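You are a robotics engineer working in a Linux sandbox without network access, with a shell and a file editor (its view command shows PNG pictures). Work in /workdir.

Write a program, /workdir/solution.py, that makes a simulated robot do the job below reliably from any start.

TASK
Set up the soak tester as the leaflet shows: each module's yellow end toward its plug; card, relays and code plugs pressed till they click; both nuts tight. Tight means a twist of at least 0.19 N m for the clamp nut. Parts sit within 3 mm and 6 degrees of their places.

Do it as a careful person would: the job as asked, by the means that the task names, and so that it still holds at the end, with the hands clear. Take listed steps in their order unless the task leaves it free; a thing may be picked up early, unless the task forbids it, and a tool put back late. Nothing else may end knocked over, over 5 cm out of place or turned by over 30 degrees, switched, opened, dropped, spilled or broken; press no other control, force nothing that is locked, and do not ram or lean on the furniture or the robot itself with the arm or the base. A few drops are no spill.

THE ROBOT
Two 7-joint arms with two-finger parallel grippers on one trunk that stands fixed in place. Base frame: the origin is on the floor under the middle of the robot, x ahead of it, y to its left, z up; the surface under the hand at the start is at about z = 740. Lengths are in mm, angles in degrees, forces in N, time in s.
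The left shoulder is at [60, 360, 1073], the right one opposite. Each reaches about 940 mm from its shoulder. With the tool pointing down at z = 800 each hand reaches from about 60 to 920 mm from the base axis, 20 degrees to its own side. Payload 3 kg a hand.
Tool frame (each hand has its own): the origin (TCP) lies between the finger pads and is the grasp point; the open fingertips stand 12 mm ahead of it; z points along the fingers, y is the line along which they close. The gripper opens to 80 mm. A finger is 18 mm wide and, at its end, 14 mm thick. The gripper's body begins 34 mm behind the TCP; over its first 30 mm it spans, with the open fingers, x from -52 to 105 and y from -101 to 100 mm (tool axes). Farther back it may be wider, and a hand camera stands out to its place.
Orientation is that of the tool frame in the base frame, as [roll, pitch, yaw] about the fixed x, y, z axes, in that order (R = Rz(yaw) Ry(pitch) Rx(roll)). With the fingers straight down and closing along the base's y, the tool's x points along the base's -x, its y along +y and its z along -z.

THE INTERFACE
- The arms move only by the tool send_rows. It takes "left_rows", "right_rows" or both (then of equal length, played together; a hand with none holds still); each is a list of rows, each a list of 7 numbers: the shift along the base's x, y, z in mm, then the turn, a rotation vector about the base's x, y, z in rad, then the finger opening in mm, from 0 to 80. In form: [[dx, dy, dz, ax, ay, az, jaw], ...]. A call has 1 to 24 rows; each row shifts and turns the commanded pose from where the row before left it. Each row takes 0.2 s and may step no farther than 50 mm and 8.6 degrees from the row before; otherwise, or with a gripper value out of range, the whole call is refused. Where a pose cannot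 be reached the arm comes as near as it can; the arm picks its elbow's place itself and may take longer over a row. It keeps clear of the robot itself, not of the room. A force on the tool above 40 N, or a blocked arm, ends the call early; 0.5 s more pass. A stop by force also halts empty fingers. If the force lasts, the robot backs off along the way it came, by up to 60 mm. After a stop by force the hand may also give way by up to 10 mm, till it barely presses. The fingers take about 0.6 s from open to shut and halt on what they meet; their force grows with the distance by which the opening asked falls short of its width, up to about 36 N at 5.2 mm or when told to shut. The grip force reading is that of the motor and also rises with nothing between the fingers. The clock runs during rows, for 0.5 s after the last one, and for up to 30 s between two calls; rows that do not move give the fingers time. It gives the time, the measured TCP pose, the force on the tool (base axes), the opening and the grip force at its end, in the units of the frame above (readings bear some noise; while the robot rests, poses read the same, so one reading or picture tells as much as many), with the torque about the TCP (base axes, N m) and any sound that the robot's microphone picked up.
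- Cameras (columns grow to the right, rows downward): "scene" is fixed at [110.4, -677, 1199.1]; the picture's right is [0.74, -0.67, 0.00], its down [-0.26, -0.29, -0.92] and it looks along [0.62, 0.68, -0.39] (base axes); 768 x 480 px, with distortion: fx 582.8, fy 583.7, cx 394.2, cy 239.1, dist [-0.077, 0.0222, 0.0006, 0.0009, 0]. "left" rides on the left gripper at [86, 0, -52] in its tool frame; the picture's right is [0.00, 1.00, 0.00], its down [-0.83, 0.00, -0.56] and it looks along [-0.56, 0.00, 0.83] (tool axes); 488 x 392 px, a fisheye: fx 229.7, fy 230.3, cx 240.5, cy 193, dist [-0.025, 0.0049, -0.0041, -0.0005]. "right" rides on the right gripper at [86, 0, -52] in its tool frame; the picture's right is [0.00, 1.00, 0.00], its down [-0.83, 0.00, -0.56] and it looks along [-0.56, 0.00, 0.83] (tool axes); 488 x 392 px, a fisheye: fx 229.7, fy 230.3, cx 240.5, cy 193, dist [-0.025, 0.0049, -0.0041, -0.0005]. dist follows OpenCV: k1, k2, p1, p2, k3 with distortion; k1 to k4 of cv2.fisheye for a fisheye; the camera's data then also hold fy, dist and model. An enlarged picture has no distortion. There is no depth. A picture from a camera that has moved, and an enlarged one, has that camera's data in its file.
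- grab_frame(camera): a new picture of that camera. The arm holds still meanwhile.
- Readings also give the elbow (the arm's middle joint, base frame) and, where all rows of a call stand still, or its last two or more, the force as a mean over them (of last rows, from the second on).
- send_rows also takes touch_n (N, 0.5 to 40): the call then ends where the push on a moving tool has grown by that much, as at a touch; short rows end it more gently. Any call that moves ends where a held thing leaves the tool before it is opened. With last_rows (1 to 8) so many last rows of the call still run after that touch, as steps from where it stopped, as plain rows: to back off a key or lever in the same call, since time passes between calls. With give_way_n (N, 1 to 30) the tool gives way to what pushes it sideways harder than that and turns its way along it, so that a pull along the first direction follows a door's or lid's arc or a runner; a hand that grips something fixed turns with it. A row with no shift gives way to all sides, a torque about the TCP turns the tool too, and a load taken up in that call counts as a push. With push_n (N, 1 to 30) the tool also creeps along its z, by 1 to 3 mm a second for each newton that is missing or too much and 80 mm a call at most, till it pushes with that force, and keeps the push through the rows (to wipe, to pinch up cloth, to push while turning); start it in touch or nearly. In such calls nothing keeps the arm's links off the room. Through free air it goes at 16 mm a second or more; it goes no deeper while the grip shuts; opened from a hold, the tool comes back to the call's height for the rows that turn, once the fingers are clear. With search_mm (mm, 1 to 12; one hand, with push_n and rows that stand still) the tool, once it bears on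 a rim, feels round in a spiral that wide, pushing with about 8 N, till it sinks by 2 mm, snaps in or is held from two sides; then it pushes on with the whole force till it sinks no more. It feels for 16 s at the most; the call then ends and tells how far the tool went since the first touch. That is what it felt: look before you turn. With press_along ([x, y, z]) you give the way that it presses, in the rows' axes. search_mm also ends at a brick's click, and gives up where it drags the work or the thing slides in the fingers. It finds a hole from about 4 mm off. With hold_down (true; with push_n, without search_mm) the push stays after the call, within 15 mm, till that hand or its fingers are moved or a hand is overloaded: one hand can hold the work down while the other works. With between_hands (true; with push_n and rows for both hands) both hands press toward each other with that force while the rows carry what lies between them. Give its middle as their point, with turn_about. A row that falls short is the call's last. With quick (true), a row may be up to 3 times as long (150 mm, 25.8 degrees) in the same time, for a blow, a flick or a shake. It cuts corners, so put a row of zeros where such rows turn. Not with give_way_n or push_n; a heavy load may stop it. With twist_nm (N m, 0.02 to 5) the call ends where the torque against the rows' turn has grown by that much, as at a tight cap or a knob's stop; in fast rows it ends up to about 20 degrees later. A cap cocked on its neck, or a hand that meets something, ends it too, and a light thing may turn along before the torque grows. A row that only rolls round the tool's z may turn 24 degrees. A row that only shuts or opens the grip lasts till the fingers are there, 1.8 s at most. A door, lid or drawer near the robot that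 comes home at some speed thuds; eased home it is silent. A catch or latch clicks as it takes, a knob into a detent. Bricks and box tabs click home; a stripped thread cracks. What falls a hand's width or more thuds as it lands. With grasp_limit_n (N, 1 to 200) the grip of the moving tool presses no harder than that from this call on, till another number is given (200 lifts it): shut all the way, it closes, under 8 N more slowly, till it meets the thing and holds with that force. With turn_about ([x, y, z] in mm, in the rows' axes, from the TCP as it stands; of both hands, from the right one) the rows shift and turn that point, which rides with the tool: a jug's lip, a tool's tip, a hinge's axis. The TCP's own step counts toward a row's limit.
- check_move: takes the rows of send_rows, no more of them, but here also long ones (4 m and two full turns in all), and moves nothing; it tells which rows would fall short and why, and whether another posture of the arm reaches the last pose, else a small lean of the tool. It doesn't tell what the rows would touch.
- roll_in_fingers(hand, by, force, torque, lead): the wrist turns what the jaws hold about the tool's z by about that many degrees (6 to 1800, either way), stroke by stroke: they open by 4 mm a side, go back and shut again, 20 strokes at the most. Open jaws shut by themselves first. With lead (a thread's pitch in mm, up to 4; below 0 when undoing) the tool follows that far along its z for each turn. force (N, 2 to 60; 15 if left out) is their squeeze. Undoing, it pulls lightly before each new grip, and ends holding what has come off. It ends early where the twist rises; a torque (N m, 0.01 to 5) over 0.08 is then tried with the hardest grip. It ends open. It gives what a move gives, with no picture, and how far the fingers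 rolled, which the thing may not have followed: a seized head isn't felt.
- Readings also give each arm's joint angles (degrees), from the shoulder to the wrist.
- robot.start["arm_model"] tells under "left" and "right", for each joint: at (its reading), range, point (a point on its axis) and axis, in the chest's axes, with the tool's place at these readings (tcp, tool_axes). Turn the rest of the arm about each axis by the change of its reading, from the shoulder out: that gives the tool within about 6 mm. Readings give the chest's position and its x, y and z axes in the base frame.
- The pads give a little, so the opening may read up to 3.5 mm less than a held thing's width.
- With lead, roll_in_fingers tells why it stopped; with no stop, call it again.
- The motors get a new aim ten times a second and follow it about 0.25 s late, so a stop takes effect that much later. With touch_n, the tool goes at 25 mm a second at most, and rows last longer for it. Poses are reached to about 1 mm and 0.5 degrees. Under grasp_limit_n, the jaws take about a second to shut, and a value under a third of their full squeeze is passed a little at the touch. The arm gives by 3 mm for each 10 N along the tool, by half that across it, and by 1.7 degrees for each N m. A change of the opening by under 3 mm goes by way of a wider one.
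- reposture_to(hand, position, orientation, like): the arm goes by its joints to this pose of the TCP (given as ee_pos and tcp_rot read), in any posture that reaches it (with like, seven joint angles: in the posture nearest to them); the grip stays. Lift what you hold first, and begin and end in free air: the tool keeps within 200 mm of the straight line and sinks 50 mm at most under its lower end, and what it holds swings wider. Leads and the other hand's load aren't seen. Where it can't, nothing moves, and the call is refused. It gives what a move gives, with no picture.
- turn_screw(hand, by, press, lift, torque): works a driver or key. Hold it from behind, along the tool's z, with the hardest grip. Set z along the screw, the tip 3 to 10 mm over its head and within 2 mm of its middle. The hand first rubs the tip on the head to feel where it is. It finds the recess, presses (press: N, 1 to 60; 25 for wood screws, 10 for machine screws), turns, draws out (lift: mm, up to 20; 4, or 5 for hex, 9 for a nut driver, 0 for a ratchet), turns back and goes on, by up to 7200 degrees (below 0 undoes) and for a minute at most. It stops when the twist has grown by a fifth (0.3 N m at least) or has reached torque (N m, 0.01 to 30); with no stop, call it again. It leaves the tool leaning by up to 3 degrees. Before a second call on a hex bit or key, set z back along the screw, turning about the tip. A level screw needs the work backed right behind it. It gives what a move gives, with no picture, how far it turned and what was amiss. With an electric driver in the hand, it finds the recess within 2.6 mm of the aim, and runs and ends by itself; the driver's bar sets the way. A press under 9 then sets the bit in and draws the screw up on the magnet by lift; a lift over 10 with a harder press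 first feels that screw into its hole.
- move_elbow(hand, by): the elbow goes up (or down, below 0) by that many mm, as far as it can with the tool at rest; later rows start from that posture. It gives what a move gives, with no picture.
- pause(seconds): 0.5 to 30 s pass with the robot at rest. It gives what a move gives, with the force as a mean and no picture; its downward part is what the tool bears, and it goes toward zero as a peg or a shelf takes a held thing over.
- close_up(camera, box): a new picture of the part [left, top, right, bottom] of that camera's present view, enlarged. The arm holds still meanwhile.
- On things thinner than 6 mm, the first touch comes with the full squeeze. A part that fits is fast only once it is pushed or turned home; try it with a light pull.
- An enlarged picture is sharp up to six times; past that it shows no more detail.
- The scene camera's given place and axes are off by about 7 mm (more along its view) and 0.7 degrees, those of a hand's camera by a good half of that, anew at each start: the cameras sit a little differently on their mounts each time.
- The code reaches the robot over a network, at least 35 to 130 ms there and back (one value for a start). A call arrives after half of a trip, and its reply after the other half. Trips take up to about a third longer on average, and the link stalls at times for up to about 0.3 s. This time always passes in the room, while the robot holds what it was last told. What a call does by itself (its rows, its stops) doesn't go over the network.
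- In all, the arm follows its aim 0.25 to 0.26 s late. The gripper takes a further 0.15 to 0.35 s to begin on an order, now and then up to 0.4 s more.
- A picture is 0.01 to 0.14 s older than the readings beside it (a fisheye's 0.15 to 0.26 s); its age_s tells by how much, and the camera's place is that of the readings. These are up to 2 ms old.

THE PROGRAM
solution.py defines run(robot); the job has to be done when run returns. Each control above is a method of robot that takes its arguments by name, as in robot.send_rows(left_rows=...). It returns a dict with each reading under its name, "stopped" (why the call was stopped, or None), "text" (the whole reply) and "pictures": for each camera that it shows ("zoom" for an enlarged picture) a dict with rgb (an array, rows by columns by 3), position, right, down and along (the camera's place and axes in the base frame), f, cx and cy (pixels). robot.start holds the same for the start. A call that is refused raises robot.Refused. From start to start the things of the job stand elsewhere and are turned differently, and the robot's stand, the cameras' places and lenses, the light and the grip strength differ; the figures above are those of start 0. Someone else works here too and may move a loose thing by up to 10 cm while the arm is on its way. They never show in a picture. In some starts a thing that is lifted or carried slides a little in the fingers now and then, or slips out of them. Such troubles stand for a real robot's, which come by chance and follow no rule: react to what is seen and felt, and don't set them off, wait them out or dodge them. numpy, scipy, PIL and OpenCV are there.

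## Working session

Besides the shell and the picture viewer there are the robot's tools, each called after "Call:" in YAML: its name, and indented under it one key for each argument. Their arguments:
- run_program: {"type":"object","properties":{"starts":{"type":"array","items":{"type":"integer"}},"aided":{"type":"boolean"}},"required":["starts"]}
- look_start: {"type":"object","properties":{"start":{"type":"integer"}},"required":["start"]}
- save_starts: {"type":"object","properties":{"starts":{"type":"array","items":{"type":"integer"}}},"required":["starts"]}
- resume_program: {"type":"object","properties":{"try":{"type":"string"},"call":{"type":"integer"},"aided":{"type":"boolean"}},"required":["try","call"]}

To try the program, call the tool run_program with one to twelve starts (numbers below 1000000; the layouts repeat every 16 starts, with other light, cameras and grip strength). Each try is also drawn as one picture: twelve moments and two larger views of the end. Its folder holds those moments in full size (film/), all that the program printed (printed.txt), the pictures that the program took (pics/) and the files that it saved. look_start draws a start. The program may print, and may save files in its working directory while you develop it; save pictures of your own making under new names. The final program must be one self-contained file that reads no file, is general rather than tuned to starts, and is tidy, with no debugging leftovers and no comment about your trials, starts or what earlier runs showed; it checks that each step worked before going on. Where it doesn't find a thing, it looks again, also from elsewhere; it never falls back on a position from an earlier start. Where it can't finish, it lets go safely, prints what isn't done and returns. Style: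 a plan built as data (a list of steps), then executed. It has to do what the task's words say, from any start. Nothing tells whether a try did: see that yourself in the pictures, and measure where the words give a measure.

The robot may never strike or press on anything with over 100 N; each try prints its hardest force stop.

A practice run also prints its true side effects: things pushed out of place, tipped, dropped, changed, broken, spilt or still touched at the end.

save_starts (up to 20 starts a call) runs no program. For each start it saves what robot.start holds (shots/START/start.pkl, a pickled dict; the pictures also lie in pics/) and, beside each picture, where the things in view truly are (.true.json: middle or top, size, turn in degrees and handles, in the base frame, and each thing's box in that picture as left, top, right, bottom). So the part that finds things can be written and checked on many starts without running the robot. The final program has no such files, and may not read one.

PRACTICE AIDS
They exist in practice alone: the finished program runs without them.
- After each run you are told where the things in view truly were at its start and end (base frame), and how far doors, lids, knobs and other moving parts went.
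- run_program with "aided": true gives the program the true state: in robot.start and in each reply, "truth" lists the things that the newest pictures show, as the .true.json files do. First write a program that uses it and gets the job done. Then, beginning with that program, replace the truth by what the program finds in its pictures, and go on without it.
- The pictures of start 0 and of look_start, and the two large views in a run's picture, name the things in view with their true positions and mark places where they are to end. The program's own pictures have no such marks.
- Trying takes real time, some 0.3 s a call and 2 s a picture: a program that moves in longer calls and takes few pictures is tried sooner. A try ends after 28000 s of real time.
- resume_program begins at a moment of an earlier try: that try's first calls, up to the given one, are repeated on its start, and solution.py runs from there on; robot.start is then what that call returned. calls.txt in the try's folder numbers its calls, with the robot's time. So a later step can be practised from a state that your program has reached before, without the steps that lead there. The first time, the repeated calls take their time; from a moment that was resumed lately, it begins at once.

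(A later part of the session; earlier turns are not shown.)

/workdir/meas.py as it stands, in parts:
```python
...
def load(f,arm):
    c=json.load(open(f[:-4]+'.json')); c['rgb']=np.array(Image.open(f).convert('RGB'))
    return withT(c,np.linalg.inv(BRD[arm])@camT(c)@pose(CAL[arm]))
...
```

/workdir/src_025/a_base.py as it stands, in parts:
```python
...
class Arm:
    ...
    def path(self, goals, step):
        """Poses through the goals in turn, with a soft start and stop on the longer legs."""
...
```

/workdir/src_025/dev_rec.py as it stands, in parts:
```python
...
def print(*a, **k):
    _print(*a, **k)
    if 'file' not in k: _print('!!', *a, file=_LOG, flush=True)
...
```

Call:
run_program:
  starts: [69,70,74,75,76,77,78,79,80,81,82,83]

```text
start 69: the program ran to its end; ended at 1594 s after 695 calls; force stops 0; side effects: none; picture: runs/025_start69/film.png
truly, at the start (base frame, mm): test socket middle [640.0, 154.0, 745.0], turned -80.0 degrees; test socket middle [707.0, 229.0, 745.0], turned -84.0 degrees; test socket middle [723.0, 121.0, 745.0], turned -83.0 degrees; test socket middle [810.0, 177.0, 745.0], turned -46.0 degrees; reference module middle [831.0, 272.0, 744.0], turned -89.0 degrees; reference module middle [766.0, 241.0, 744.0], turned -103.0 degrees; reference module middle [751.0, 289.0, 744.0], turned -104.0 degrees; reference module middle [758.0, 335.0, 744.0], turned -73.0 degrees; clamp bar middle [887.0, 232.0, 757.0], turned -92.0 degrees; logger card middle [894.0, -357.0, 769.0], turned -98.0 degrees; relay middle [775.0, -212.0, 750.0], turned -92.0 degrees; relay middle [820.0, -294.0, 750.0], turned -82.0 degrees; relay middle [661.0, -311.0, 750.0], turned -70.0 degrees; relay middle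 [656.0, -354.0, 750.0], turned -68.0 degrees; code plug middle [593.0, -269.0, 748.0], turned -133.0 degrees; code plug middle [615.0, -134.0, 748.0], turned -85.0 degrees
truly, at the end (base frame, mm): test socket middle [780.0, 22.0, 759.0], turned -90.0 degrees; test socket middle [780.0, -26.0, 759.0], turned 90.0 degrees; test socket middle [780.0, -75.0, 759.0], turned -90.0 degrees; test socket middle [780.0, -122.0, 759.0], turned -90.0 degrees; reference module middle [780.0, 22.0, 766.0], turned -90.0 degrees; reference module middle [780.0, -26.0, 766.0], turned -90.0 degrees; reference module middle [781.0, -121.0, 766.0], turned -90.0 degrees; reference module middle [780.0, -75.0, 766.0], turned -90.0 degrees; clamp bar middle [788.0, -50.0, 771.0], turned -90.0 degrees; logger card middle [846.0, -50.0, 779.0], turned -90.0 degrees; relay middle [820.0, -122.0, 764.0], turned -90.0 degrees; relay middle [820.0, -26.0, 764.0], turned -90.0 degrees; relay middle [820.0, -74.0, 764.0], turned 90.0 degrees; relay middle [820.0, 22.0, 764.0], turned 90.0 degrees; code plug middle [738.0, 22.0, 763.0], turned -90.0 degrees; code plug middle [738.0, -26.0, 763.0], turned -90.0 degrees
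the soak tester is set up

start 70: the program ran to its end; ended at 1798 s after 825 calls; force stops 0; side effects: none; picture: runs/025_start70/film.png
truly, at the start (base frame, mm): test socket middle [612.0, 106.0, 745.0], turned -71.0 degrees; test socket middle [679.0, 198.0, 745.0], turned -116.0 degrees; test socket middle [777.0, 115.0, 745.0], turned -117.0 degrees; test socket middle [753.0, 226.0, 745.0], turned -92.0 degrees; reference module middle [620.0, 195.0, 744.0], turned -122.0 degrees; reference module middle [729.0, 355.0, 744.0], turned -48.0 degrees; reference module middle [786.0, 300.0, 744.0], turned -90.0 degrees; reference module middle [801.0, 384.0, 744.0], turned -89.0 degrees; clamp bar middle [857.0, 255.0, 757.0], turned -86.0 degrees; logger card middle [890.0, -380.0, 769.0], turned -117.0 degrees; relay middle [776.0, -205.0, 750.0], turned -88.0 degrees; relay middle [739.0, -280.0, 750.0], turned -90.0 degrees; relay middle [808.0, -363.0, 750.0], turned -62.0 degrees; relay middle [831.0, -458.0, 750.0], turned -106.0 degrees; code plug middle [708.0, -365.0, 748.0], turned -71.0 degrees; code plug middle [629.0, -144.0, 748.0], turned -84.0 degrees
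truly, at the end (base frame, mm): test socket middle [780.0, -26.0, 759.0], turned -90.0 degrees; test socket middle [780.0, -74.0, 759.0], turned -90.0 degrees; test socket middle [780.0, -122.0, 759.0], turned 90.0 degrees; test socket middle [780.0, 22.0, 759.0], turned -90.0 degrees; reference module middle [780.0, -25.0, 766.0], turned -90.0 degrees; reference module middle [779.0, -74.0, 766.0], turned -90.0 degrees; reference module middle [781.0, -122.0, 766.0], turned -90.0 degrees; reference module middle [780.0, 23.0, 766.0], turned -90.0 degrees; clamp bar middle [788.0, -50.0, 771.0], turned -90.0 degrees; logger card middle [846.0, -50.0, 779.0], turned -90.0 degrees; relay middle [820.0, -122.0, 764.0], turned 90.0 degrees; relay middle [820.0, -74.0, 764.0], turned -91.0 degrees; relay middle [820.0, 22.0, 764.0], turned -90.0 degrees; relay middle [820.0, -26.0, 764.0], turned -90.0 degrees; code plug middle [738.0, 22.0, 763.0], turned -90.0 degrees; code plug middle [738.0, -26.0, 763.0], turned -91.0 degrees
module 4: the module has turned in the fingers
module 4: the right arm was stopped: stopped in row 11 (right hand): the held thing left the tool; the commanded pose is
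relay 4: the relay is not where it was
the soak tester is set up

start 74: the program ran to its end; ended at 1702 s after 774 calls; force stops 0; side effects: none; picture: runs/025_start74/film.png
truly, at the start (base frame, mm): test socket middle [626.0, 106.0, 745.0], turned -67.0 degrees; test socket middle [709.0, 209.0, 745.0], turned -106.0 degrees; test socket middle [672.0, 30.0, 745.0], turned -106.0 degrees; test socket middle [783.0, 131.0, 745.0], turned -114.0 degrees; reference module middle [767.0, 242.0, 744.0], turned -85.0 degrees; reference module middle [635.0, 205.0, 744.0], turned -71.0 degrees; reference module middle [770.0, 290.0, 744.0], turned -113.0 degrees; reference module middle [817.0, 230.0, 744.0], turned -80.0 degrees; clamp bar middle [937.0, 234.0, 757.0], turned -120.0 degrees; logger card middle [875.0, -412.0, 769.0], turned -79.0 degrees; relay middle [704.0, -150.0, 750.0], turned -110.0 degrees; relay middle [809.0, -236.0, 750.0], turned -105.0 degrees; relay middle [753.0, -353.0, 750.0], turned -100.0 degrees; relay middle [782.0, -449.0, 750.0], turned -86.0 degrees; code plug middle [601.0, -264.0, 748.0], turned -106.0 degrees; code plug middle [615.0, -142.0, 748.0], turned -51.0 degrees
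truly, at the end (base frame, mm): test socket middle [780.0, -75.0, 759.0], turned -90.0 degrees; test socket middle [780.0, -123.0, 759.0], turned -90.0 degrees; test socket middle [780.0, -27.0, 759.0], turned -90.0 degrees; test socket middle [780.0, 22.0, 759.0], turned -90.0 degrees; reference module middle [780.0, 22.0, 766.0], turned -90.0 degrees; reference module middle [780.0, -26.0, 766.0], turned -90.0 degrees; reference module middle [780.0, -123.0, 766.0], turned -91.0 degrees; reference module middle [780.0, -75.0, 766.0], turned -90.0 degrees; clamp bar middle [787.0, -51.0, 771.0], turned -90.0 degrees; logger card middle [846.0, -50.0, 779.0], turned -90.0 degrees; relay middle [820.0, 22.0, 764.0], turned -90.0 degrees; relay middle [820.0, -122.0, 764.0], turned -90.0 degrees; relay middle [820.0, -74.0, 764.0], turned -90.0 degrees; relay middle [820.0, -26.0, 764.0], turned -90.0 degrees; code plug middle [738.0, 22.0, 763.0], turned -90.0 degrees; code plug middle [738.0, -26.0, 763.0], turned -90.0 degrees
red plug: the red plug is not where it was
red plug: the right arm was stopped: stopped in row 10 (right hand): the held thing left the tool; the commanded pose is
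right nut: the right arm was stopped: stopped in row 5 (right hand): the force on the tool changed by as much as was aske
the soak tester is set up

start 75: the program ran to its end; ended at 1724 s after 735 calls; force stops 0; side effects: none; picture: runs/025_start75/film.png
truly, at the start (base frame, mm): test socket middle [681.0, 151.0, 745.0], turned -56.0 degrees; test socket middle [646.0, 219.0, 745.0], turned -66.0 degrees; test socket middle [785.0, 140.0, 745.0], turned -108.0 degrees; test socket middle [809.0, 207.0, 745.0], turned -108.0 degrees; reference module middle [736.0, 298.0, 744.0], turned -114.0 degrees; reference module middle [644.0, 345.0, 744.0], turned -68.0 degrees; reference module middle [678.0, 281.0, 744.0], turned -99.0 degrees; reference module middle [744.0, 355.0, 744.0], turned -129.0 degrees; clamp bar middle [875.0, 230.0, 757.0], turned -93.0 degrees; logger card middle [930.0, -364.0, 769.0], turned -82.0 degrees; relay middle [821.0, -234.0, 750.0], turned -77.0 degrees; relay middle [792.0, -288.0, 750.0], turned -64.0 degrees; relay middle [744.0, -288.0, 750.0], turned -95.0 degrees; relay middle [822.0, -370.0, 750.0], turned -80.0 degrees; code plug middle [752.0, -251.0, 748.0], turned -122.0 degrees; code plug middle [636.0, -123.0, 748.0], turned -46.0 degrees
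truly, at the end (base frame, mm): test socket middle [780.0, -26.0, 759.0], turned 90.0 degrees; test socket middle [780.0, -123.0, 759.0], turned -90.0 degrees; test socket middle [780.0, 22.0, 759.0], turned -90.0 degrees; test socket middle [780.0, -75.0, 759.0], turned -90.0 degrees; reference module middle [780.0, 21.0, 766.0], turned -90.0 degrees; reference module middle [780.0, -123.0, 766.0], turned -90.0 degrees; reference module middle [779.0, -75.0, 766.0], turned -90.0 degrees; reference module middle [780.0, -27.0, 766.0], turned -90.0 degrees; clamp bar middle [788.0, -50.0, 771.0], turned -90.0 degrees; logger card middle [846.0, -50.0, 779.0], turned -90.0 degrees; relay middle [820.0, -122.0, 765.0], turned 90.0 degrees; relay middle [820.0, -74.0, 764.0], turned -90.0 degrees; relay middle [820.0, 22.0, 764.0], turned 90.0 degrees; relay middle [820.0, -26.0, 765.0], turned -90.0 degrees; code plug middle [738.0, 22.0, 763.0], turned 90.0 degrees; code plug middle [738.0, -26.0, 763.0], turned -90.0 degrees
module 2: the left arm was stopped: stopped in row 12 (left hand): the held thing left the tool; the commanded pose is n
the soak tester is set up

start 76: the program ran to its end; ended at 1839 s after 807 calls; force stops 0; side effects: none; picture: runs/025_start76/film.png
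truly, at the start (base frame, mm): test socket middle [642.0, 60.0, 745.0], turned -75.0 degrees; test socket middle [622.0, 219.0, 745.0], turned -84.0 degrees; test socket middle [735.0, 120.0, 745.0], turned -126.0 degrees; test socket middle [797.0, 194.0, 745.0], turned -48.0 degrees; reference module middle [625.0, 305.0, 744.0], turned -62.0 degrees; reference module middle [718.0, 218.0, 744.0], turned -57.0 degrees; reference module middle [715.0, 265.0, 744.0], turned -70.0 degrees; reference module middle [832.0, 342.0, 744.0], turned -90.0 degrees; clamp bar middle [895.0, 166.0, 757.0], turned -82.0 degrees; logger card middle [855.0, -356.0, 769.0], turned -81.0 degrees; relay middle [697.0, -126.0, 750.0], turned -104.0 degrees; relay middle [804.0, -210.0, 750.0], turned -98.0 degrees; relay middle [754.0, -266.0, 750.0], turned -77.0 degrees; relay middle [665.0, -379.0, 750.0], turned -95.0 degrees; code plug middle [760.0, -383.0, 748.0], turned -121.0 degrees; code plug middle [652.0, -216.0, 748.0], turned -76.0 degrees
truly, at the end (base frame, mm): test socket middle [780.0, -27.0, 759.0], turned -90.0 degrees; test socket middle [780.0, 22.0, 759.0], turned -90.0 degrees; test socket middle [780.0, -123.0, 759.0], turned -90.0 degrees; test socket middle [780.0, -74.0, 759.0], turned -90.0 degrees; reference module middle [780.0, -122.0, 766.0], turned -90.0 degrees; reference module middle [780.0, -26.0, 766.0], turned -90.0 degrees; reference module middle [780.0, -74.0, 766.0], turned -90.0 degrees; reference module middle [781.0, 21.0, 766.0], turned -90.0 degrees; clamp bar middle [788.0, -50.0, 771.0], turned -90.0 degrees; logger card middle [846.0, -50.0, 779.0], turned -91.0 degrees; relay middle [820.0, 22.0, 764.0], turned -90.0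 degrees; relay middle [820.0, -122.0, 764.0], turned -90.0 degrees; relay middle [820.0, -26.0, 765.0], turned 90.0 degrees; relay middle [820.0, -74.0, 764.0], turned 90.0 degrees; code plug middle [738.0, 22.0, 763.0], turned -90.0 degrees; code plug middle [738.0, -26.0, 763.0], turned -90.0 degrees
module 4: no module is within reach
module 4: no module is within reach
clamp bar: the clamp bar is not where it was
the soak tester is set up

start 77: the program ran to its end; ended at 1634 s after 725 calls; force stops 0; side effects: none; picture: runs/025_start77/film.png
truly, at the start (base frame, mm): test socket middle [622.0, 115.0, 745.0], turned -118.0 degrees; test socket middle [670.0, 224.0, 745.0], turned -80.0 degrees; test socket middle [753.0, 127.0, 745.0], turned -66.0 degrees; test socket middle [834.0, 198.0, 745.0], turned -100.0 degrees; reference module middle [738.0, 250.0, 744.0], turned -93.0 degrees; reference module middle [647.0, 289.0, 744.0], turned -47.0 degrees; reference module middle [739.0, 196.0, 744.0], turned -81.0 degrees; reference module middle [777.0, 351.0, 744.0], turned -112.0 degrees; clamp bar middle [922.0, 267.0, 757.0], turned -84.0 degrees; logger card middle [843.0, -389.0, 769.0], turned -120.0 degrees; relay middle [642.0, -238.0, 750.0], turned -90.0 degrees; relay middle [758.0, -207.0, 750.0], turned -99.0 degrees; relay middle [669.0, -278.0, 750.0], turned -117.0 degrees; relay middle [832.0, -289.0, 750.0], turned -70.0 degrees; code plug middle [667.0, -372.0, 748.0], turned -131.0 degrees; code plug middle [805.0, -222.0, 748.0], turned -119.0 degrees
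truly, at the end (base frame, mm): test socket middle [780.0, -27.0, 759.0], turned -90.0 degrees; test socket middle [780.0, -74.0, 759.0], turned -90.0 degrees; test socket middle [780.0, -123.0, 759.0], turned -90.0 degrees; test socket middle [780.0, 22.0, 759.0], turned -90.0 degrees; reference module middle [779.0, 22.0, 766.0], turned -90.0 degrees; reference module middle [781.0, -123.0, 766.0], turned -90.0 degrees; reference module middle [780.0, -74.0, 766.0], turned -91.0 degrees; reference module middle [780.0, -27.0, 766.0], turned -90.0 degrees; clamp bar middle [788.0, -51.0, 771.0], turned -90.0 degrees; logger card middle [846.0, -50.0, 779.0], turned -90.0 degrees; relay middle [820.0, 22.0, 764.0], turned -90.0 degrees; relay middle [820.0, -122.0, 765.0], turned -90.0 degrees; relay middle [820.0, -74.0, 764.0], turned 89.0 degrees; relay middle [820.0, -26.0, 764.0], turned -90.0 degrees; code plug middle [738.0, 22.0, 763.0], turned -90.0 degrees; code plug middle [738.0, -26.0, 763.0], turned -89.0 degrees
the soak tester is set up

start 78: the program ran to its end; ended at 1602 s after 702 calls; force stops 0; side effects: none; picture: runs/025_start78/film.png
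truly, at the start (base frame, mm): test socket middle [592.0, 130.0, 745.0], turned -89.0 degrees; test socket middle [645.0, 248.0, 745.0], turned -120.0 degrees; test socket middle [753.0, 144.0, 745.0], turned -127.0 degrees; test socket middle [676.0, 134.0, 745.0], turned -45.0 degrees; reference module middle [592.0, 179.0, 744.0], turned -120.0 degrees; reference module middle [679.0, 349.0, 744.0], turned -79.0 degrees; reference module middle [741.0, 293.0, 744.0], turned -84.0 degrees; reference module middle [783.0, 242.0, 744.0], turned -72.0 degrees; clamp bar middle [880.0, 187.0, 757.0], turned -82.0 degrees; logger card middle [865.0, -367.0, 769.0], turned -79.0 degrees; relay middle [678.0, -127.0, 750.0], turned -63.0 degrees; relay middle [800.0, -322.0, 750.0], turned -121.0 degrees; relay middle [756.0, -277.0, 750.0], turned -116.0 degrees; relay middle [669.0, -444.0, 750.0], turned -71.0 degrees; code plug middle [752.0, -369.0, 748.0], turned -85.0 degrees; code plug middle [682.0, -233.0, 748.0], turned -114.0 degrees
truly, at the end (base frame, mm): test socket middle [780.0, 22.0, 759.0], turned -90.0 degrees; test socket middle [780.0, -74.0, 759.0], turned -90.0 degrees; test socket middle [780.0, -122.0, 759.0], turned -90.0 degrees; test socket middle [780.0, -26.0, 759.0], turned 90.0 degrees; reference module middle [780.0, -26.0, 766.0], turned -90.0 degrees; reference module middle [779.0, -74.0, 766.0], turned -90.0 degrees; reference module middle [780.0, 22.0, 766.0], turned -90.0 degrees; reference module middle [780.0, -122.0, 766.0], turned -90.0 degrees; clamp bar middle [788.0, -51.0, 771.0], turned -90.0 degrees; logger card middle [846.0, -50.0, 779.0], turned -90.0 degrees; relay middle [820.0, 22.0, 764.0], turned -91.0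 degrees; relay middle [820.0, -26.0, 764.0], turned -90.0 degrees; relay middle [820.0, -122.0, 764.0], turned 90.0 degrees; relay middle [820.0, -74.0, 764.0], turned 90.0 degrees; code plug middle [738.0, 22.0, 763.0], turned -90.0 degrees; code plug middle [738.0, -26.0, 763.0], turned -90.0 degrees
module 3: the module is not where it was
the soak tester is set up

start 79: the program ran to its end; ended at 1714 s after 760 calls; force stops 0; side effects: none; picture: runs/025_start79/film.png
truly, at the start (base frame, mm): test socket middle [671.0, 133.0, 745.0], turned -76.0 degrees; test socket middle [594.0, 112.0, 745.0], turned -103.0 degrees; test socket middle [782.0, 127.0, 745.0], turned -100.0 degrees; test socket middle [757.0, 208.0, 745.0], turned -85.0 degrees; reference module middle [617.0, 295.0, 744.0], turned -100.0 degrees; reference module middle [588.0, 228.0, 744.0], turned -127.0 degrees; reference module middle [690.0, 233.0, 744.0], turned -55.0 degrees; reference module middle [730.0, 359.0, 744.0], turned -60.0 degrees; clamp bar middle [886.0, 215.0, 757.0], turned -111.0 degrees; logger card middle [930.0, -355.0, 769.0], turned -125.0 degrees; relay middle [644.0, -142.0, 750.0], turned -54.0 degrees; relay middle [655.0, -268.0, 750.0], turned -104.0 degrees; relay middle [813.0, -289.0, 750.0], turned -97.0 degrees; relay middle [813.0, -411.0, 750.0], turned -69.0 degrees; code plug middle [696.0, -345.0, 748.0], turned -126.0 degrees; code plug middle [828.0, -201.0, 748.0], turned -75.0 degrees
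truly, at the end (base frame, mm): test socket middle [780.0, -75.0, 759.0], turned -90.0 degrees; test socket middle [780.0, -26.0, 759.0], turned -89.0 degrees; test socket middle [780.0, -122.0, 759.0], turned -90.0 degrees; test socket middle [780.0, 21.0, 759.0], turned -90.0 degrees; reference module middle [780.0, -122.0, 766.0], turned -90.0 degrees; reference module middle [780.0, -26.0, 766.0], turned -91.0 degrees; reference module middle [781.0, -74.0, 766.0], turned -90.0 degrees; reference module middle [781.0, 21.0, 766.0], turned -90.0 degrees; clamp bar middle [788.0, -50.0, 771.0], turned -90.0 degrees; logger card middle [846.0, -50.0, 779.0], turned -90.0 degrees; relay middle [820.0, 22.0, 764.0], turned -90.0 degrees; relay middle [820.0, -122.0, 764.0], turned -90.0 degrees; relay middle [820.0, -74.0, 764.0], turned -90.0 degrees; relay middle [820.0, -26.0, 764.0], turned -90.0 degrees; code plug middle [738.0, 22.0, 763.0], turned -90.0 degrees; code plug middle [738.0, -26.0, 763.0], turned -90.0 degrees
socket 2: the right arm was stopped: stopped in row 18 (right hand): the held thing left the tool; the commanded pose is
the soak tester is set up

start 80: the program ran to its end; ended at 1524 s after 639 calls; force stops 0; side effects: none; picture: runs/025_start80/film.png
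truly, at the start (base frame, mm): test socket middle [614.0, 19.0, 745.0], turned -75.0 degrees; test socket middle [685.0, 115.0, 745.0], turned -122.0 degrees; test socket middle [822.0, 154.0, 745.0], turned -64.0 degrees; test socket middle [688.0, 200.0, 745.0], turned -62.0 degrees; reference module middle [620.0, 280.0, 744.0], turned -121.0 degrees; reference module middle [790.0, 374.0, 744.0], turned -111.0 degrees; reference module middle [740.0, 274.0, 744.0], turned -57.0 degrees; reference module middle [683.0, 350.0, 744.0], turned -99.0 degrees; clamp bar middle [913.0, 124.0, 757.0], turned -82.0 degrees; logger card middle [903.0, -392.0, 769.0], turned -111.0 degrees; relay middle [744.0, -256.0, 750.0], turned -107.0 degrees; relay middle [792.0, -269.0, 750.0], turned -82.0 degrees; relay middle [672.0, -253.0, 750.0], turned -86.0 degrees; relay middle [835.0, -330.0, 750.0], turned -73.0 degrees; code plug middle [597.0, -299.0, 748.0], turned -85.0 degrees; code plug middle [645.0, -131.0, 748.0], turned -114.0 degrees
truly, at the end (base frame, mm): test socket middle [780.0, 22.0, 759.0], turned -90.0 degrees; test socket middle [780.0, -26.0, 759.0], turned -90.0 degrees; test socket middle [780.0, -122.0, 759.0], turned -90.0 degrees; test socket middle [780.0, -74.0, 759.0], turned -90.0 degrees; reference module middle [780.0, -122.0, 766.0], turned -90.0 degrees; reference module middle [780.0, 22.0, 766.0], turned -89.0 degrees; reference module middle [779.0, -26.0, 766.0], turned -90.0 degrees; reference module middle [780.0, -74.0, 766.0], turned -90.0 degrees; clamp bar middle [788.0, -50.0, 771.0], turned -90.0 degrees; logger card middle [846.0, -50.0, 779.0], turned -90.0 degrees; relay middle [820.0, -74.0, 764.0], turned -90.0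 degrees; relay middle [820.0, -122.0, 764.0], turned -90.0 degrees; relay middle [820.0, 22.0, 764.0], turned 90.0 degrees; relay middle [820.0, -26.0, 764.0], turned -90.0 degrees; code plug middle [738.0, 22.0, 763.0], turned -90.0 degrees; code plug middle [738.0, -26.0, 763.0], turned -90.0 degrees
the soak tester is set up

start 81: the program ran to its end; ended at 1610 s after 684 calls; force stops 0; side effects: none; picture: runs/025_start81/film.png
truly, at the start (base frame, mm): test socket middle [663.0, 27.0, 745.0], turned -111.0 degrees; test socket middle [668.0, 157.0, 745.0], turned -97.0 degrees; test socket middle [798.0, 154.0, 745.0], turned -81.0 degrees; test socket middle [804.0, 225.0, 745.0], turned -113.0 degrees; reference module middle [736.0, 237.0, 744.0], turned -119.0 degrees; reference module middle [650.0, 265.0, 744.0], turned -98.0 degrees; reference module middle [723.0, 291.0, 744.0], turned -69.0 degrees; reference module middle [804.0, 287.0, 744.0], turned -121.0 degrees; clamp bar middle [884.0, 277.0, 757.0], turned -94.0 degrees; logger card middle [929.0, -387.0, 769.0], turned -85.0 degrees; relay middle [691.0, -196.0, 750.0], turned -98.0 degrees; relay middle [793.0, -231.0, 750.0], turned -102.0 degrees; relay middle [751.0, -293.0, 750.0], turned -78.0 degrees; relay middle [661.0, -357.0, 750.0], turned -119.0 degrees; code plug middle [787.0, -360.0, 748.0], turned -82.0 degrees; code plug middle [693.0, -119.0, 748.0], turned -92.0 degrees
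truly, at the end (base frame, mm): test socket middle [780.0, -26.0, 759.0], turned -90.0 degrees; test socket middle [780.0, 22.0, 759.0], turned -90.0 degrees; test socket middle [780.0, -122.0, 759.0], turned -90.0 degrees; test socket middle [780.0, -74.0, 759.0], turned -90.0 degrees; reference module middle [779.0, 22.0, 766.0], turned -89.0 degrees; reference module middle [779.0, -123.0, 766.0], turned -90.0 degrees; reference module middle [780.0, -73.0, 766.0], turned -90.0 degrees; reference module middle [780.0, -25.0, 766.0], turned -90.0 degrees; clamp bar middle [788.0, -51.0, 771.0], turned -90.0 degrees; logger card middle [846.0, -50.0, 779.0], turned -90.0 degrees; relay middle [820.0, 22.0, 764.0], turned -90.0 degrees; relay middle [820.0, -122.0, 764.0], turned 90.0 degrees; relay middle [820.0, -74.0, 764.0], turned -90.0 degrees; relay middle [820.0, -26.0, 764.0], turned 90.0 degrees; code plug middle [738.0, 22.0, 763.0], turned -90.0 degrees; code plug middle [738.0, -26.0, 763.0], turned -90.0 degrees
the soak tester is set up

start 82: the program ran to its end; ended at 1690 s after 765 calls; force stops 0; side effects: none; picture: runs/025_start82/film.png
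truly, at the start (base frame, mm): test socket middle [697.0, 113.0, 745.0], turned -55.0 degrees; test socket middle [708.0, 215.0, 745.0], turned -101.0 degrees; test socket middle [808.0, 155.0, 745.0], turned -81.0 degrees; test socket middle [774.0, 227.0, 745.0], turned -84.0 degrees; reference module middle [614.0, 200.0, 744.0], turned -79.0 degrees; reference module middle [709.0, 286.0, 744.0], turned -70.0 degrees; reference module middle [833.0, 230.0, 744.0], turned -61.0 degrees; reference module middle [837.0, 350.0, 744.0], turned -131.0 degrees; clamp bar middle [906.0, 214.0, 757.0], turned -82.0 degrees; logger card middle [859.0, -391.0, 769.0], turned -61.0 degrees; relay middle [688.0, -146.0, 750.0], turned -90.0 degrees; relay middle [699.0, -206.0, 750.0], turned -83.0 degrees; relay middle [679.0, -377.0, 750.0], turned -80.0 degrees; relay middle [765.0, -453.0, 750.0], turned -70.0 degrees; code plug middle [630.0, -299.0, 748.0], turned -83.0 degrees; code plug middle [750.0, -204.0, 748.0], turned -86.0 degrees
truly, at the end (base frame, mm): test socket middle [780.0, -26.0, 759.0], turned 90.0 degrees; test socket middle [780.0, -74.0, 759.0], turned -90.0 degrees; test socket middle [780.0, -122.0, 759.0], turned -90.0 degrees; test socket middle [780.0, 22.0, 759.0], turned -90.0 degrees; reference module middle [780.0, -26.0, 766.0], turned -90.0 degrees; reference module middle [779.0, 22.0, 766.0], turned -90.0 degrees; reference module middle [780.0, -122.0, 766.0], turned -90.0 degrees; reference module middle [779.0, -74.0, 766.0], turned -90.0 degrees; clamp bar middle [788.0, -50.0, 771.0], turned -90.0 degrees; logger card middle [846.0, -50.0, 779.0], turned -90.0 degrees; relay middle [820.0, 22.0, 764.0], turned -91.0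 degrees; relay middle [820.0, -74.0, 764.0], turned -90.0 degrees; relay middle [820.0, -122.0, 764.0], turned -90.0 degrees; relay middle [820.0, -26.0, 764.0], turned -90.0 degrees; code plug middle [738.0, 22.0, 763.0], turned 90.0 degrees; code plug middle [738.0, -26.0, 763.0], turned -90.0 degrees
socket 3: the socket is not where it was
yellow plug: the yellow plug has turned in the fingers
the soak tester is set up

start 83: the program ran to its end; ended at 1663 s after 706 calls; force stops 0; side effects: none; picture: runs/025_start83/film.png
truly, at the start (base frame, mm): test socket middle [596.0, 95.0, 745.0], turned -82.0 degrees; test socket middle [658.0, 230.0, 745.0], turned -75.0 degrees; test socket middle [687.0, 74.0, 745.0], turned -87.0 degrees; test socket middle [810.0, 134.0, 745.0], turned -112.0 degrees; reference module middle [766.0, 216.0, 744.0], turned -132.0 degrees; reference module middle [680.0, 356.0, 744.0], turned -99.0 degrees; reference module middle [837.0, 237.0, 744.0], turned -64.0 degrees; reference module middle [837.0, 321.0, 744.0], turned -108.0 degrees; clamp bar middle [886.0, 271.0, 757.0], turned -93.0 degrees; logger card middle [836.0, -346.0, 769.0], turned -79.0 degrees; relay middle [672.0, -217.0, 750.0], turned -112.0 degrees; relay middle [771.0, -224.0, 750.0], turned -59.0 degrees; relay middle [771.0, -347.0, 750.0], turned -121.0 degrees; relay middle [685.0, -454.0, 750.0], turned -71.0 degrees; code plug middle [628.0, -230.0, 748.0], turned -59.0 degrees; code plug middle [689.0, -146.0, 748.0], turned -58.0 degrees
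truly, at the end (base frame, mm): test socket middle [780.0, -26.0, 759.0], turned -90.0 degrees; test socket middle [780.0, -74.0, 759.0], turned -90.0 degrees; test socket middle [780.0, 22.0, 759.0], turned -90.0 degrees; test socket middle [780.0, -122.0, 759.0], turned 90.0 degrees; reference module middle [780.0, -75.0, 766.0], turned -90.0 degrees; reference module middle [780.0, -122.0, 766.0], turned -90.0 degrees; reference module middle [780.0, -26.0, 766.0], turned -90.0 degrees; reference module middle [780.0, 22.0, 766.0], turned -90.0 degrees; clamp bar middle [788.0, -51.0, 771.0], turned -90.0 degrees; logger card middle [846.0, -50.0, 779.0], turned -90.0 degrees; relay middle [820.0, 22.0, 764.0], turned -90.0 degrees; relay middle [820.0, -74.0, 765.0], turned -90.0 degrees; relay middle [820.0, -26.0, 764.0], turned -90.0 degrees; relay middle [820.0, -122.0, 764.0], turned -90.0 degrees; code plug middle [738.0, 22.0, 763.0], turned -90.0 degrees; code plug middle [738.0, -26.0, 763.0], turned -90.0 degrees
socket 2: the socket is not where it was
the soak tester is set up
```

```bash
cd /workdir; ls runs/025_start74 runs/025_start74/film; tail -22 runs/025_start74/calls.txt | cut -c1-260; python -c "
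from PIL import Image; import glob
for f in sorted(glob.glob('runs/025_start74/film/*'))[-4:]+['runs/025_start74/film.png']: print(f, Image.open(f).size if f.endswith('png') else '')"
```

```text
runs/025_start74:
calls.txt
film
film.png
pics
printed.txt
solution.py

runs/025_start74/film:
00_0s.png
01_38s.png
02_89s.png
03_151s.png
04_226s.png
05_385s.png
06_533s.png
07_822s.png
08_960s.png
09_1122s.png
10_1520s.png
11_1702s.png
753 1655.0 s send_rows
754 1662.4 s send_rows
755 1664.2 s send_rows
756 1667.2 s send_rows
757 1669.2 s send_rows
758 1670.2 s send_rows
759 1671.0 s send_rows
760 1671.9 s send_rows
761 1678.1 s send_rows
762 1680.1 s send_rows
763 1683.1 s send_rows
764 1685.2 s send_rows
765 1686.0 s send_rows
766 1686.8 s send_rows
767 1687.6 s send_rows
768 1689.5 s send_rows
769 1691.5 s send_rows
770 1693.8 s send_rows
771 1695.0 s send_rows
772 1697.0 s send_rows
773 1698.2 s send_rows
774 1702.3 s send_rows
runs/025_start74/film/08_960s.png (640, 400)
runs/025_start74/film/09_1122s.png (640, 400)
runs/025_start74/film/10_1520s.png (640, 400)
runs/025_start74/film/11_1702s.png (640, 400)
runs/025_start74/film.png (1280, 1000)
```

View /workdir/runs/025_start74/film.png

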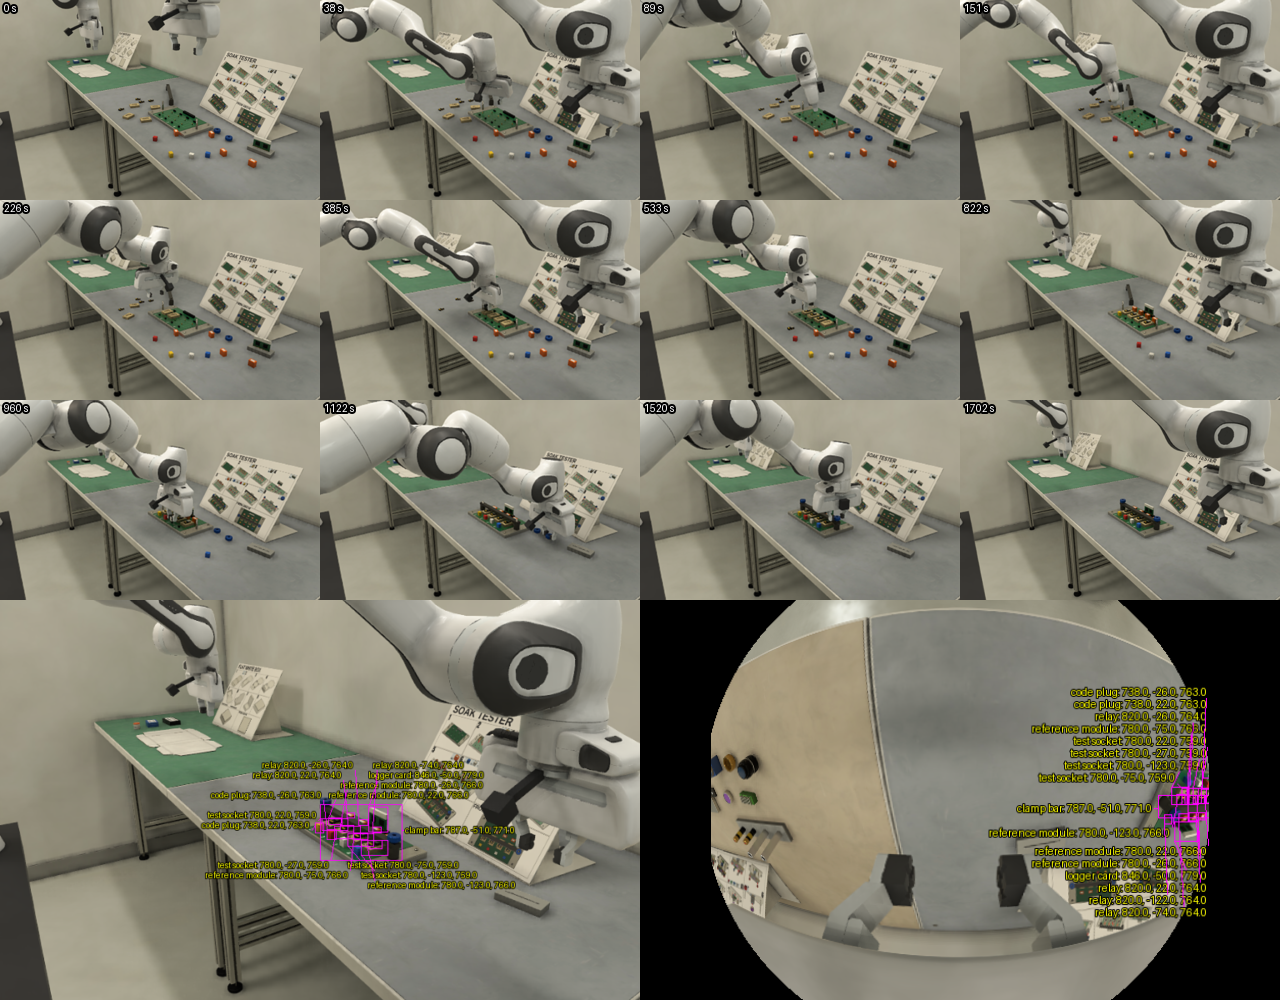

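```bash
cd /workdir; python - <<'E'
import glob,cv2,numpy as np,os
S=[69,70,74,75,76,77,78,79,80,81,82,83]
ims=[]
for s in S:
    f=sorted(glob.glob(f'runs/025_start{s}/film/*'))[-1]; im=cv2.imread(f)
    hsv=cv2.cvtColor(im,cv2.COLOR_BGR2HSV); m=(abs(hsv[...,0].astype(int)-109)<10)&(hsv[...,1]>130)&(hsv[...,2]>40); m[:170]=0; m[:,:250]=0
    y,x=np.nonzero(m); cx,cy=int((x.min()+x.max())/2),int((y.min()+y.max())/2)
    c=cv2.resize(im[cy-40:cy+45,cx-65:cx+65],None,fx=3.6,fy=3.6,interpolation=cv2.INTER_CUBIC); cv2.putText(c,str(s),(5,22),0,0.8,(0,255,255),2); ims.append(c)
cv2.imwrite('/tmp/ends.png',np.vstack([np.hstack(ims[k:k+3]) for k in range(0,12,3)]))
ims=[]
for s in S:
    fs=sorted(glob.glob(f'runs/025_start{s}/pics/*.png'),key=lambda x:int(os.path.basename(x).split('_')[0]))
    print(s,len(fs),[os.path.basename(f) for f in fs[-2:]])
E
```

```text
69 197 ['731_zoom.png', '733_zoom.png']
70 258 ['848_zoom.png', '850_zoom.png']
74 242 ['779_zoom.png', '781_zoom.png']
75 221 ['773_zoom.png', '775_zoom.png']
76 257 ['838_zoom.png', '840_zoom.png']
77 203 ['761_zoom.png', '763_zoom.png']
78 207 ['737_zoom.png', '739_zoom.png']
79 214 ['795_zoom.png', '797_zoom.png']
80 186 ['672_zoom.png', '674_zoom.png']
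81 196 ['719_zoom.png', '721_zoom.png']
82 234 ['800_zoom.png', '802_zoom.png']
83 207 ['735_zoom.png', '737_zoom.png']
```

View /tmp/ends.png

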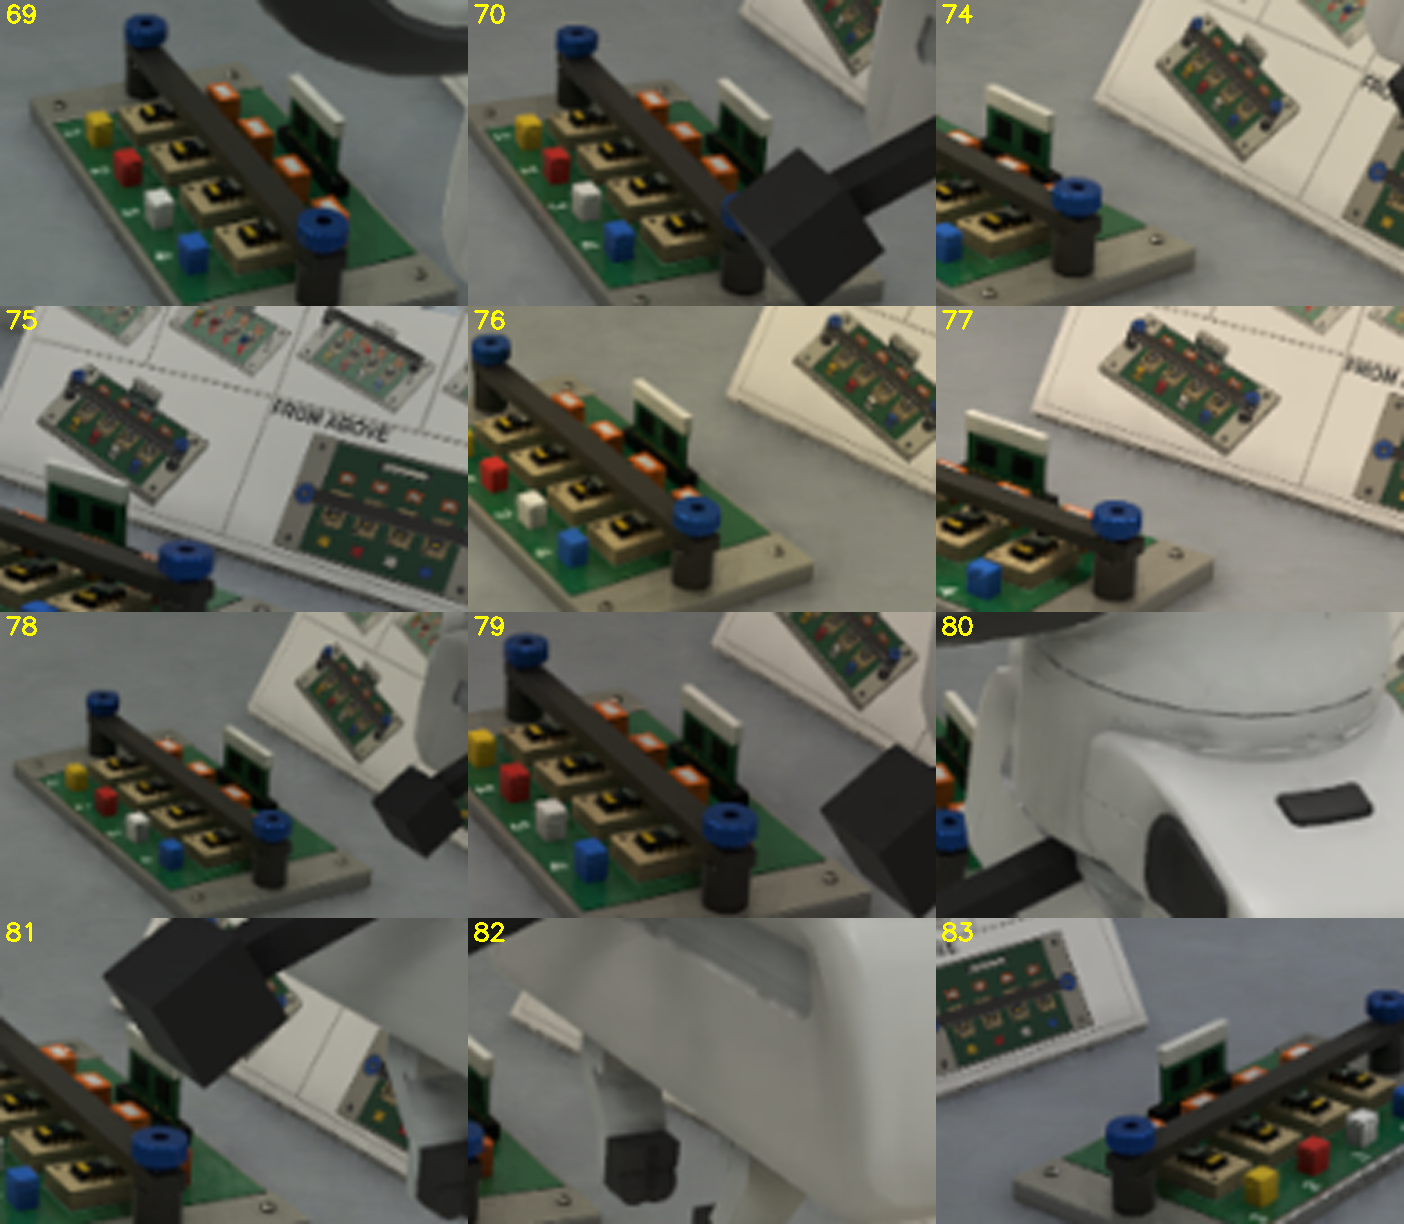

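```bash
cd /workdir; cat > ends.py <<'E'
import glob,cv2,numpy as np,os,json,sys
run=sys.argv[1]; S=[int(a) for a in sys.argv[2:]]
ims=[]
for s in S:
    f=sorted(glob.glob(f'runs/{run}_start{s}/film/*'))[-1]; im=cv2.imread(f)
    c=json.load(open(f'runs/{run}_start{s}/pics/000_scene.json')); R=np.array([c['right'],c['down'],c['along']])
    P=np.array([[780+a,-50+b,z] for a in (-60,70) for b in (-125,125) for z in (750,805)]); p=(P-c['position'])@R.T
    q=(p[:,:2]/p[:,2:]*c['f']+[c['cx'],c['cy']])*640/768; cx,cy=((q.min(0)+q.max(0))/2).astype(int); w=int(np.ptp(q[:,0])/2+8); h=int(w*0.66)
    c=cv2.resize(im[cy-h:cy+h,cx-w:cx+w],(468,308),interpolation=cv2.INTER_CUBIC); cv2.putText(c,str(s),(5,22),0,0.8,(0,255,255),2); ims.append(c)
while len(ims)%3: ims.append(ims[0]*0)
cv2.imwrite('/tmp/ends.png',np.vstack([np.hstack(ims[k:k+3]) for k in range(0,len(ims),3)]))
E
python ends.py 025 69 70 74 75 76 77 78 79 80 81 82 83
```

```text
(no output)
```

View /tmp/ends.png

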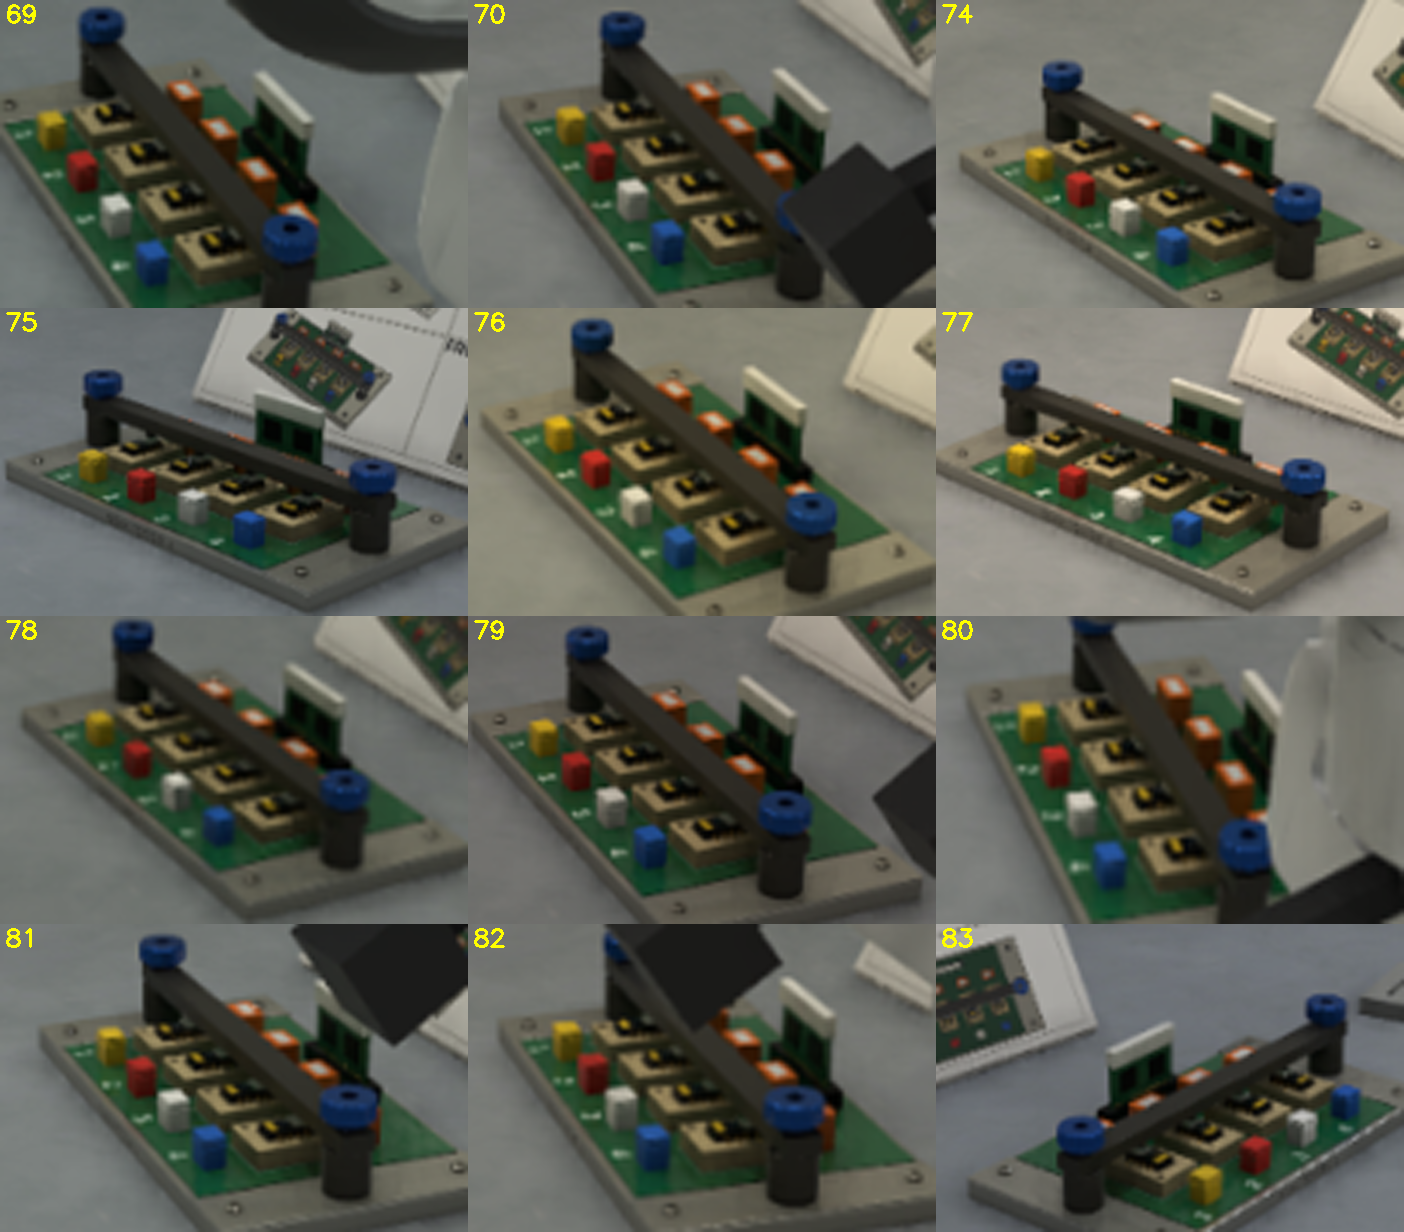

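```bash
cd /workdir; cat runs/025_start74/printed.txt | cut -c1-200; awk '{print $1,$2,$4,$5,$6}' runs/025_start74/calls.txt | sed -n 590,750p | awk '{a=substr($3,1,5); if(a!="send_"||NF>3) printf "%s:%s:%s ", $1,$2,a}'; echo; ls runs/025_start74/pics/*.png | xargs -n1 basename | sort -n | tail -70 | tr '\n' ' '
```

```text
red plug: the red plug is not where it was
red plug: the right arm was stopped: stopped in row 10 (right hand): the held thing left the tool; the commanded pose is
right nut: the right arm was stopped: stopped in row 5 (right hand): the force on the tool changed by as much as was aske
the soak tester is set up
591:1077.6:close 600:1097.7:close 602:1100.4:close 604:1108.8:close 606:1111.3:close 609:1116.2:close 612:1120.5:close 616:1129.7:close 623:1147.4:close 625:1149.8:close 628:1154.8:close 631:1159.0:close 634:1165.2:close 641:1238.0:roll_ 642:1297.6:roll_ 643:1319.6:roll_ 646:1323.9:close 648:1326.6:close 651:1340.8:close 653:1343.5:close 656:1348.2:close 662:1358.8:grab_ 663:1358.9:close 664:1359.0:close 666:1361.9:grab_ 667:1362.0:close 668:1362.3:close 671:1368.9:grab_ 672:1369.1:close 673:1369.2:close 675:1372.2:grab_ 676:1372.3:close 677:1372.4:close 680:1384.7:close 682:1387.2:close 685:1391.9:close 688:1396.1:close 692:1404.8:close 698:1415.3:close 700:1418.1:close 703:1423.0:close 706:1427.5:close 709:1433.8:close 717:1520.5:roll_ 718:1586.8:roll_ 721:1590.6:close 723:1593.3:close 
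538_zoom.png 540_zoom.png 542_zoom.png 545_zoom.png 547_zoom.png 550_zoom.png 553_zoom.png 556_zoom.png 559_zoom.png 568_zoom.png 570_zoom.png 573_zoom.png 576_zoom.png 579_zoom.png 589_zoom.png 591_zoom.png 594_zoom.png 597_zoom.png 600_zoom.png 612_zoom.png 614_zoom.png 617_zoom.png 620_zoom.png 624_zoom.png 632_zoom.png 634_zoom.png 638_zoom.png 641_zoom.png 644_zoom.png 653_zoom.png 655_zoom.png 657_zoom.png 659_zoom.png 662_zoom.png 665_zoom.png 670_zoom.png 677_zoom.png 679_zoom.png 682_zoom.png 685_zoom.png 688_zoom.png 702_zoom.png 704_zoom.png 707_zoom.png 709_zoom.png 712_zoom.png 718_right.png 719_zoom.png 720_zoom.png 722_right.png 723_zoom.png 724_zoom.png 727_left.png 728_zoom.png 729_zoom.png 731_left.png 732_zoom.png 733_zoom.png 736_zoom.png 738_zoom.png 742_zoom.png 745_zoom.png 749_zoom.png 755_zoom.png 757_zoom.png 760_zoom.png 763_zoom.png 766_zoom.png 779_zoom.png 781_zoom.png 
```

```bash
cd /workdir; cat > sheet.py <<'E'
import sys,glob,os,cv2,numpy as np
d,a,b=sys.argv[1],int(sys.argv[2]),int(sys.argv[3]); size=int(sys.argv[4]) if len(sys.argv)>4 else 230
fs=sorted(glob.glob(f'runs/{d}/pics/*.png'),key=lambda x:int(os.path.basename(x).split('_')[0]))
ims=[]
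for f in fs:
    n=int(os.path.basename(f).split('_')[0])
    if a<=n<=b:
        im=cv2.resize(cv2.imread(f)[::-1,::-1],(size,size),interpolation=cv2.INTER_AREA); cv2.putText(im,str(n),(3,16),0,0.55,(0,255,255),2); ims.append(im)
c=1400//size
while len(ims)%c: ims.append(ims[0]*0)
cv2.imwrite('/tmp/sheet.png',np.vstack([np.hstack(ims[k:k+c]) for k in range(0,len(ims),c)]))
E
python sheet.py 025_start74 702 781
```

```text
(no output)
```

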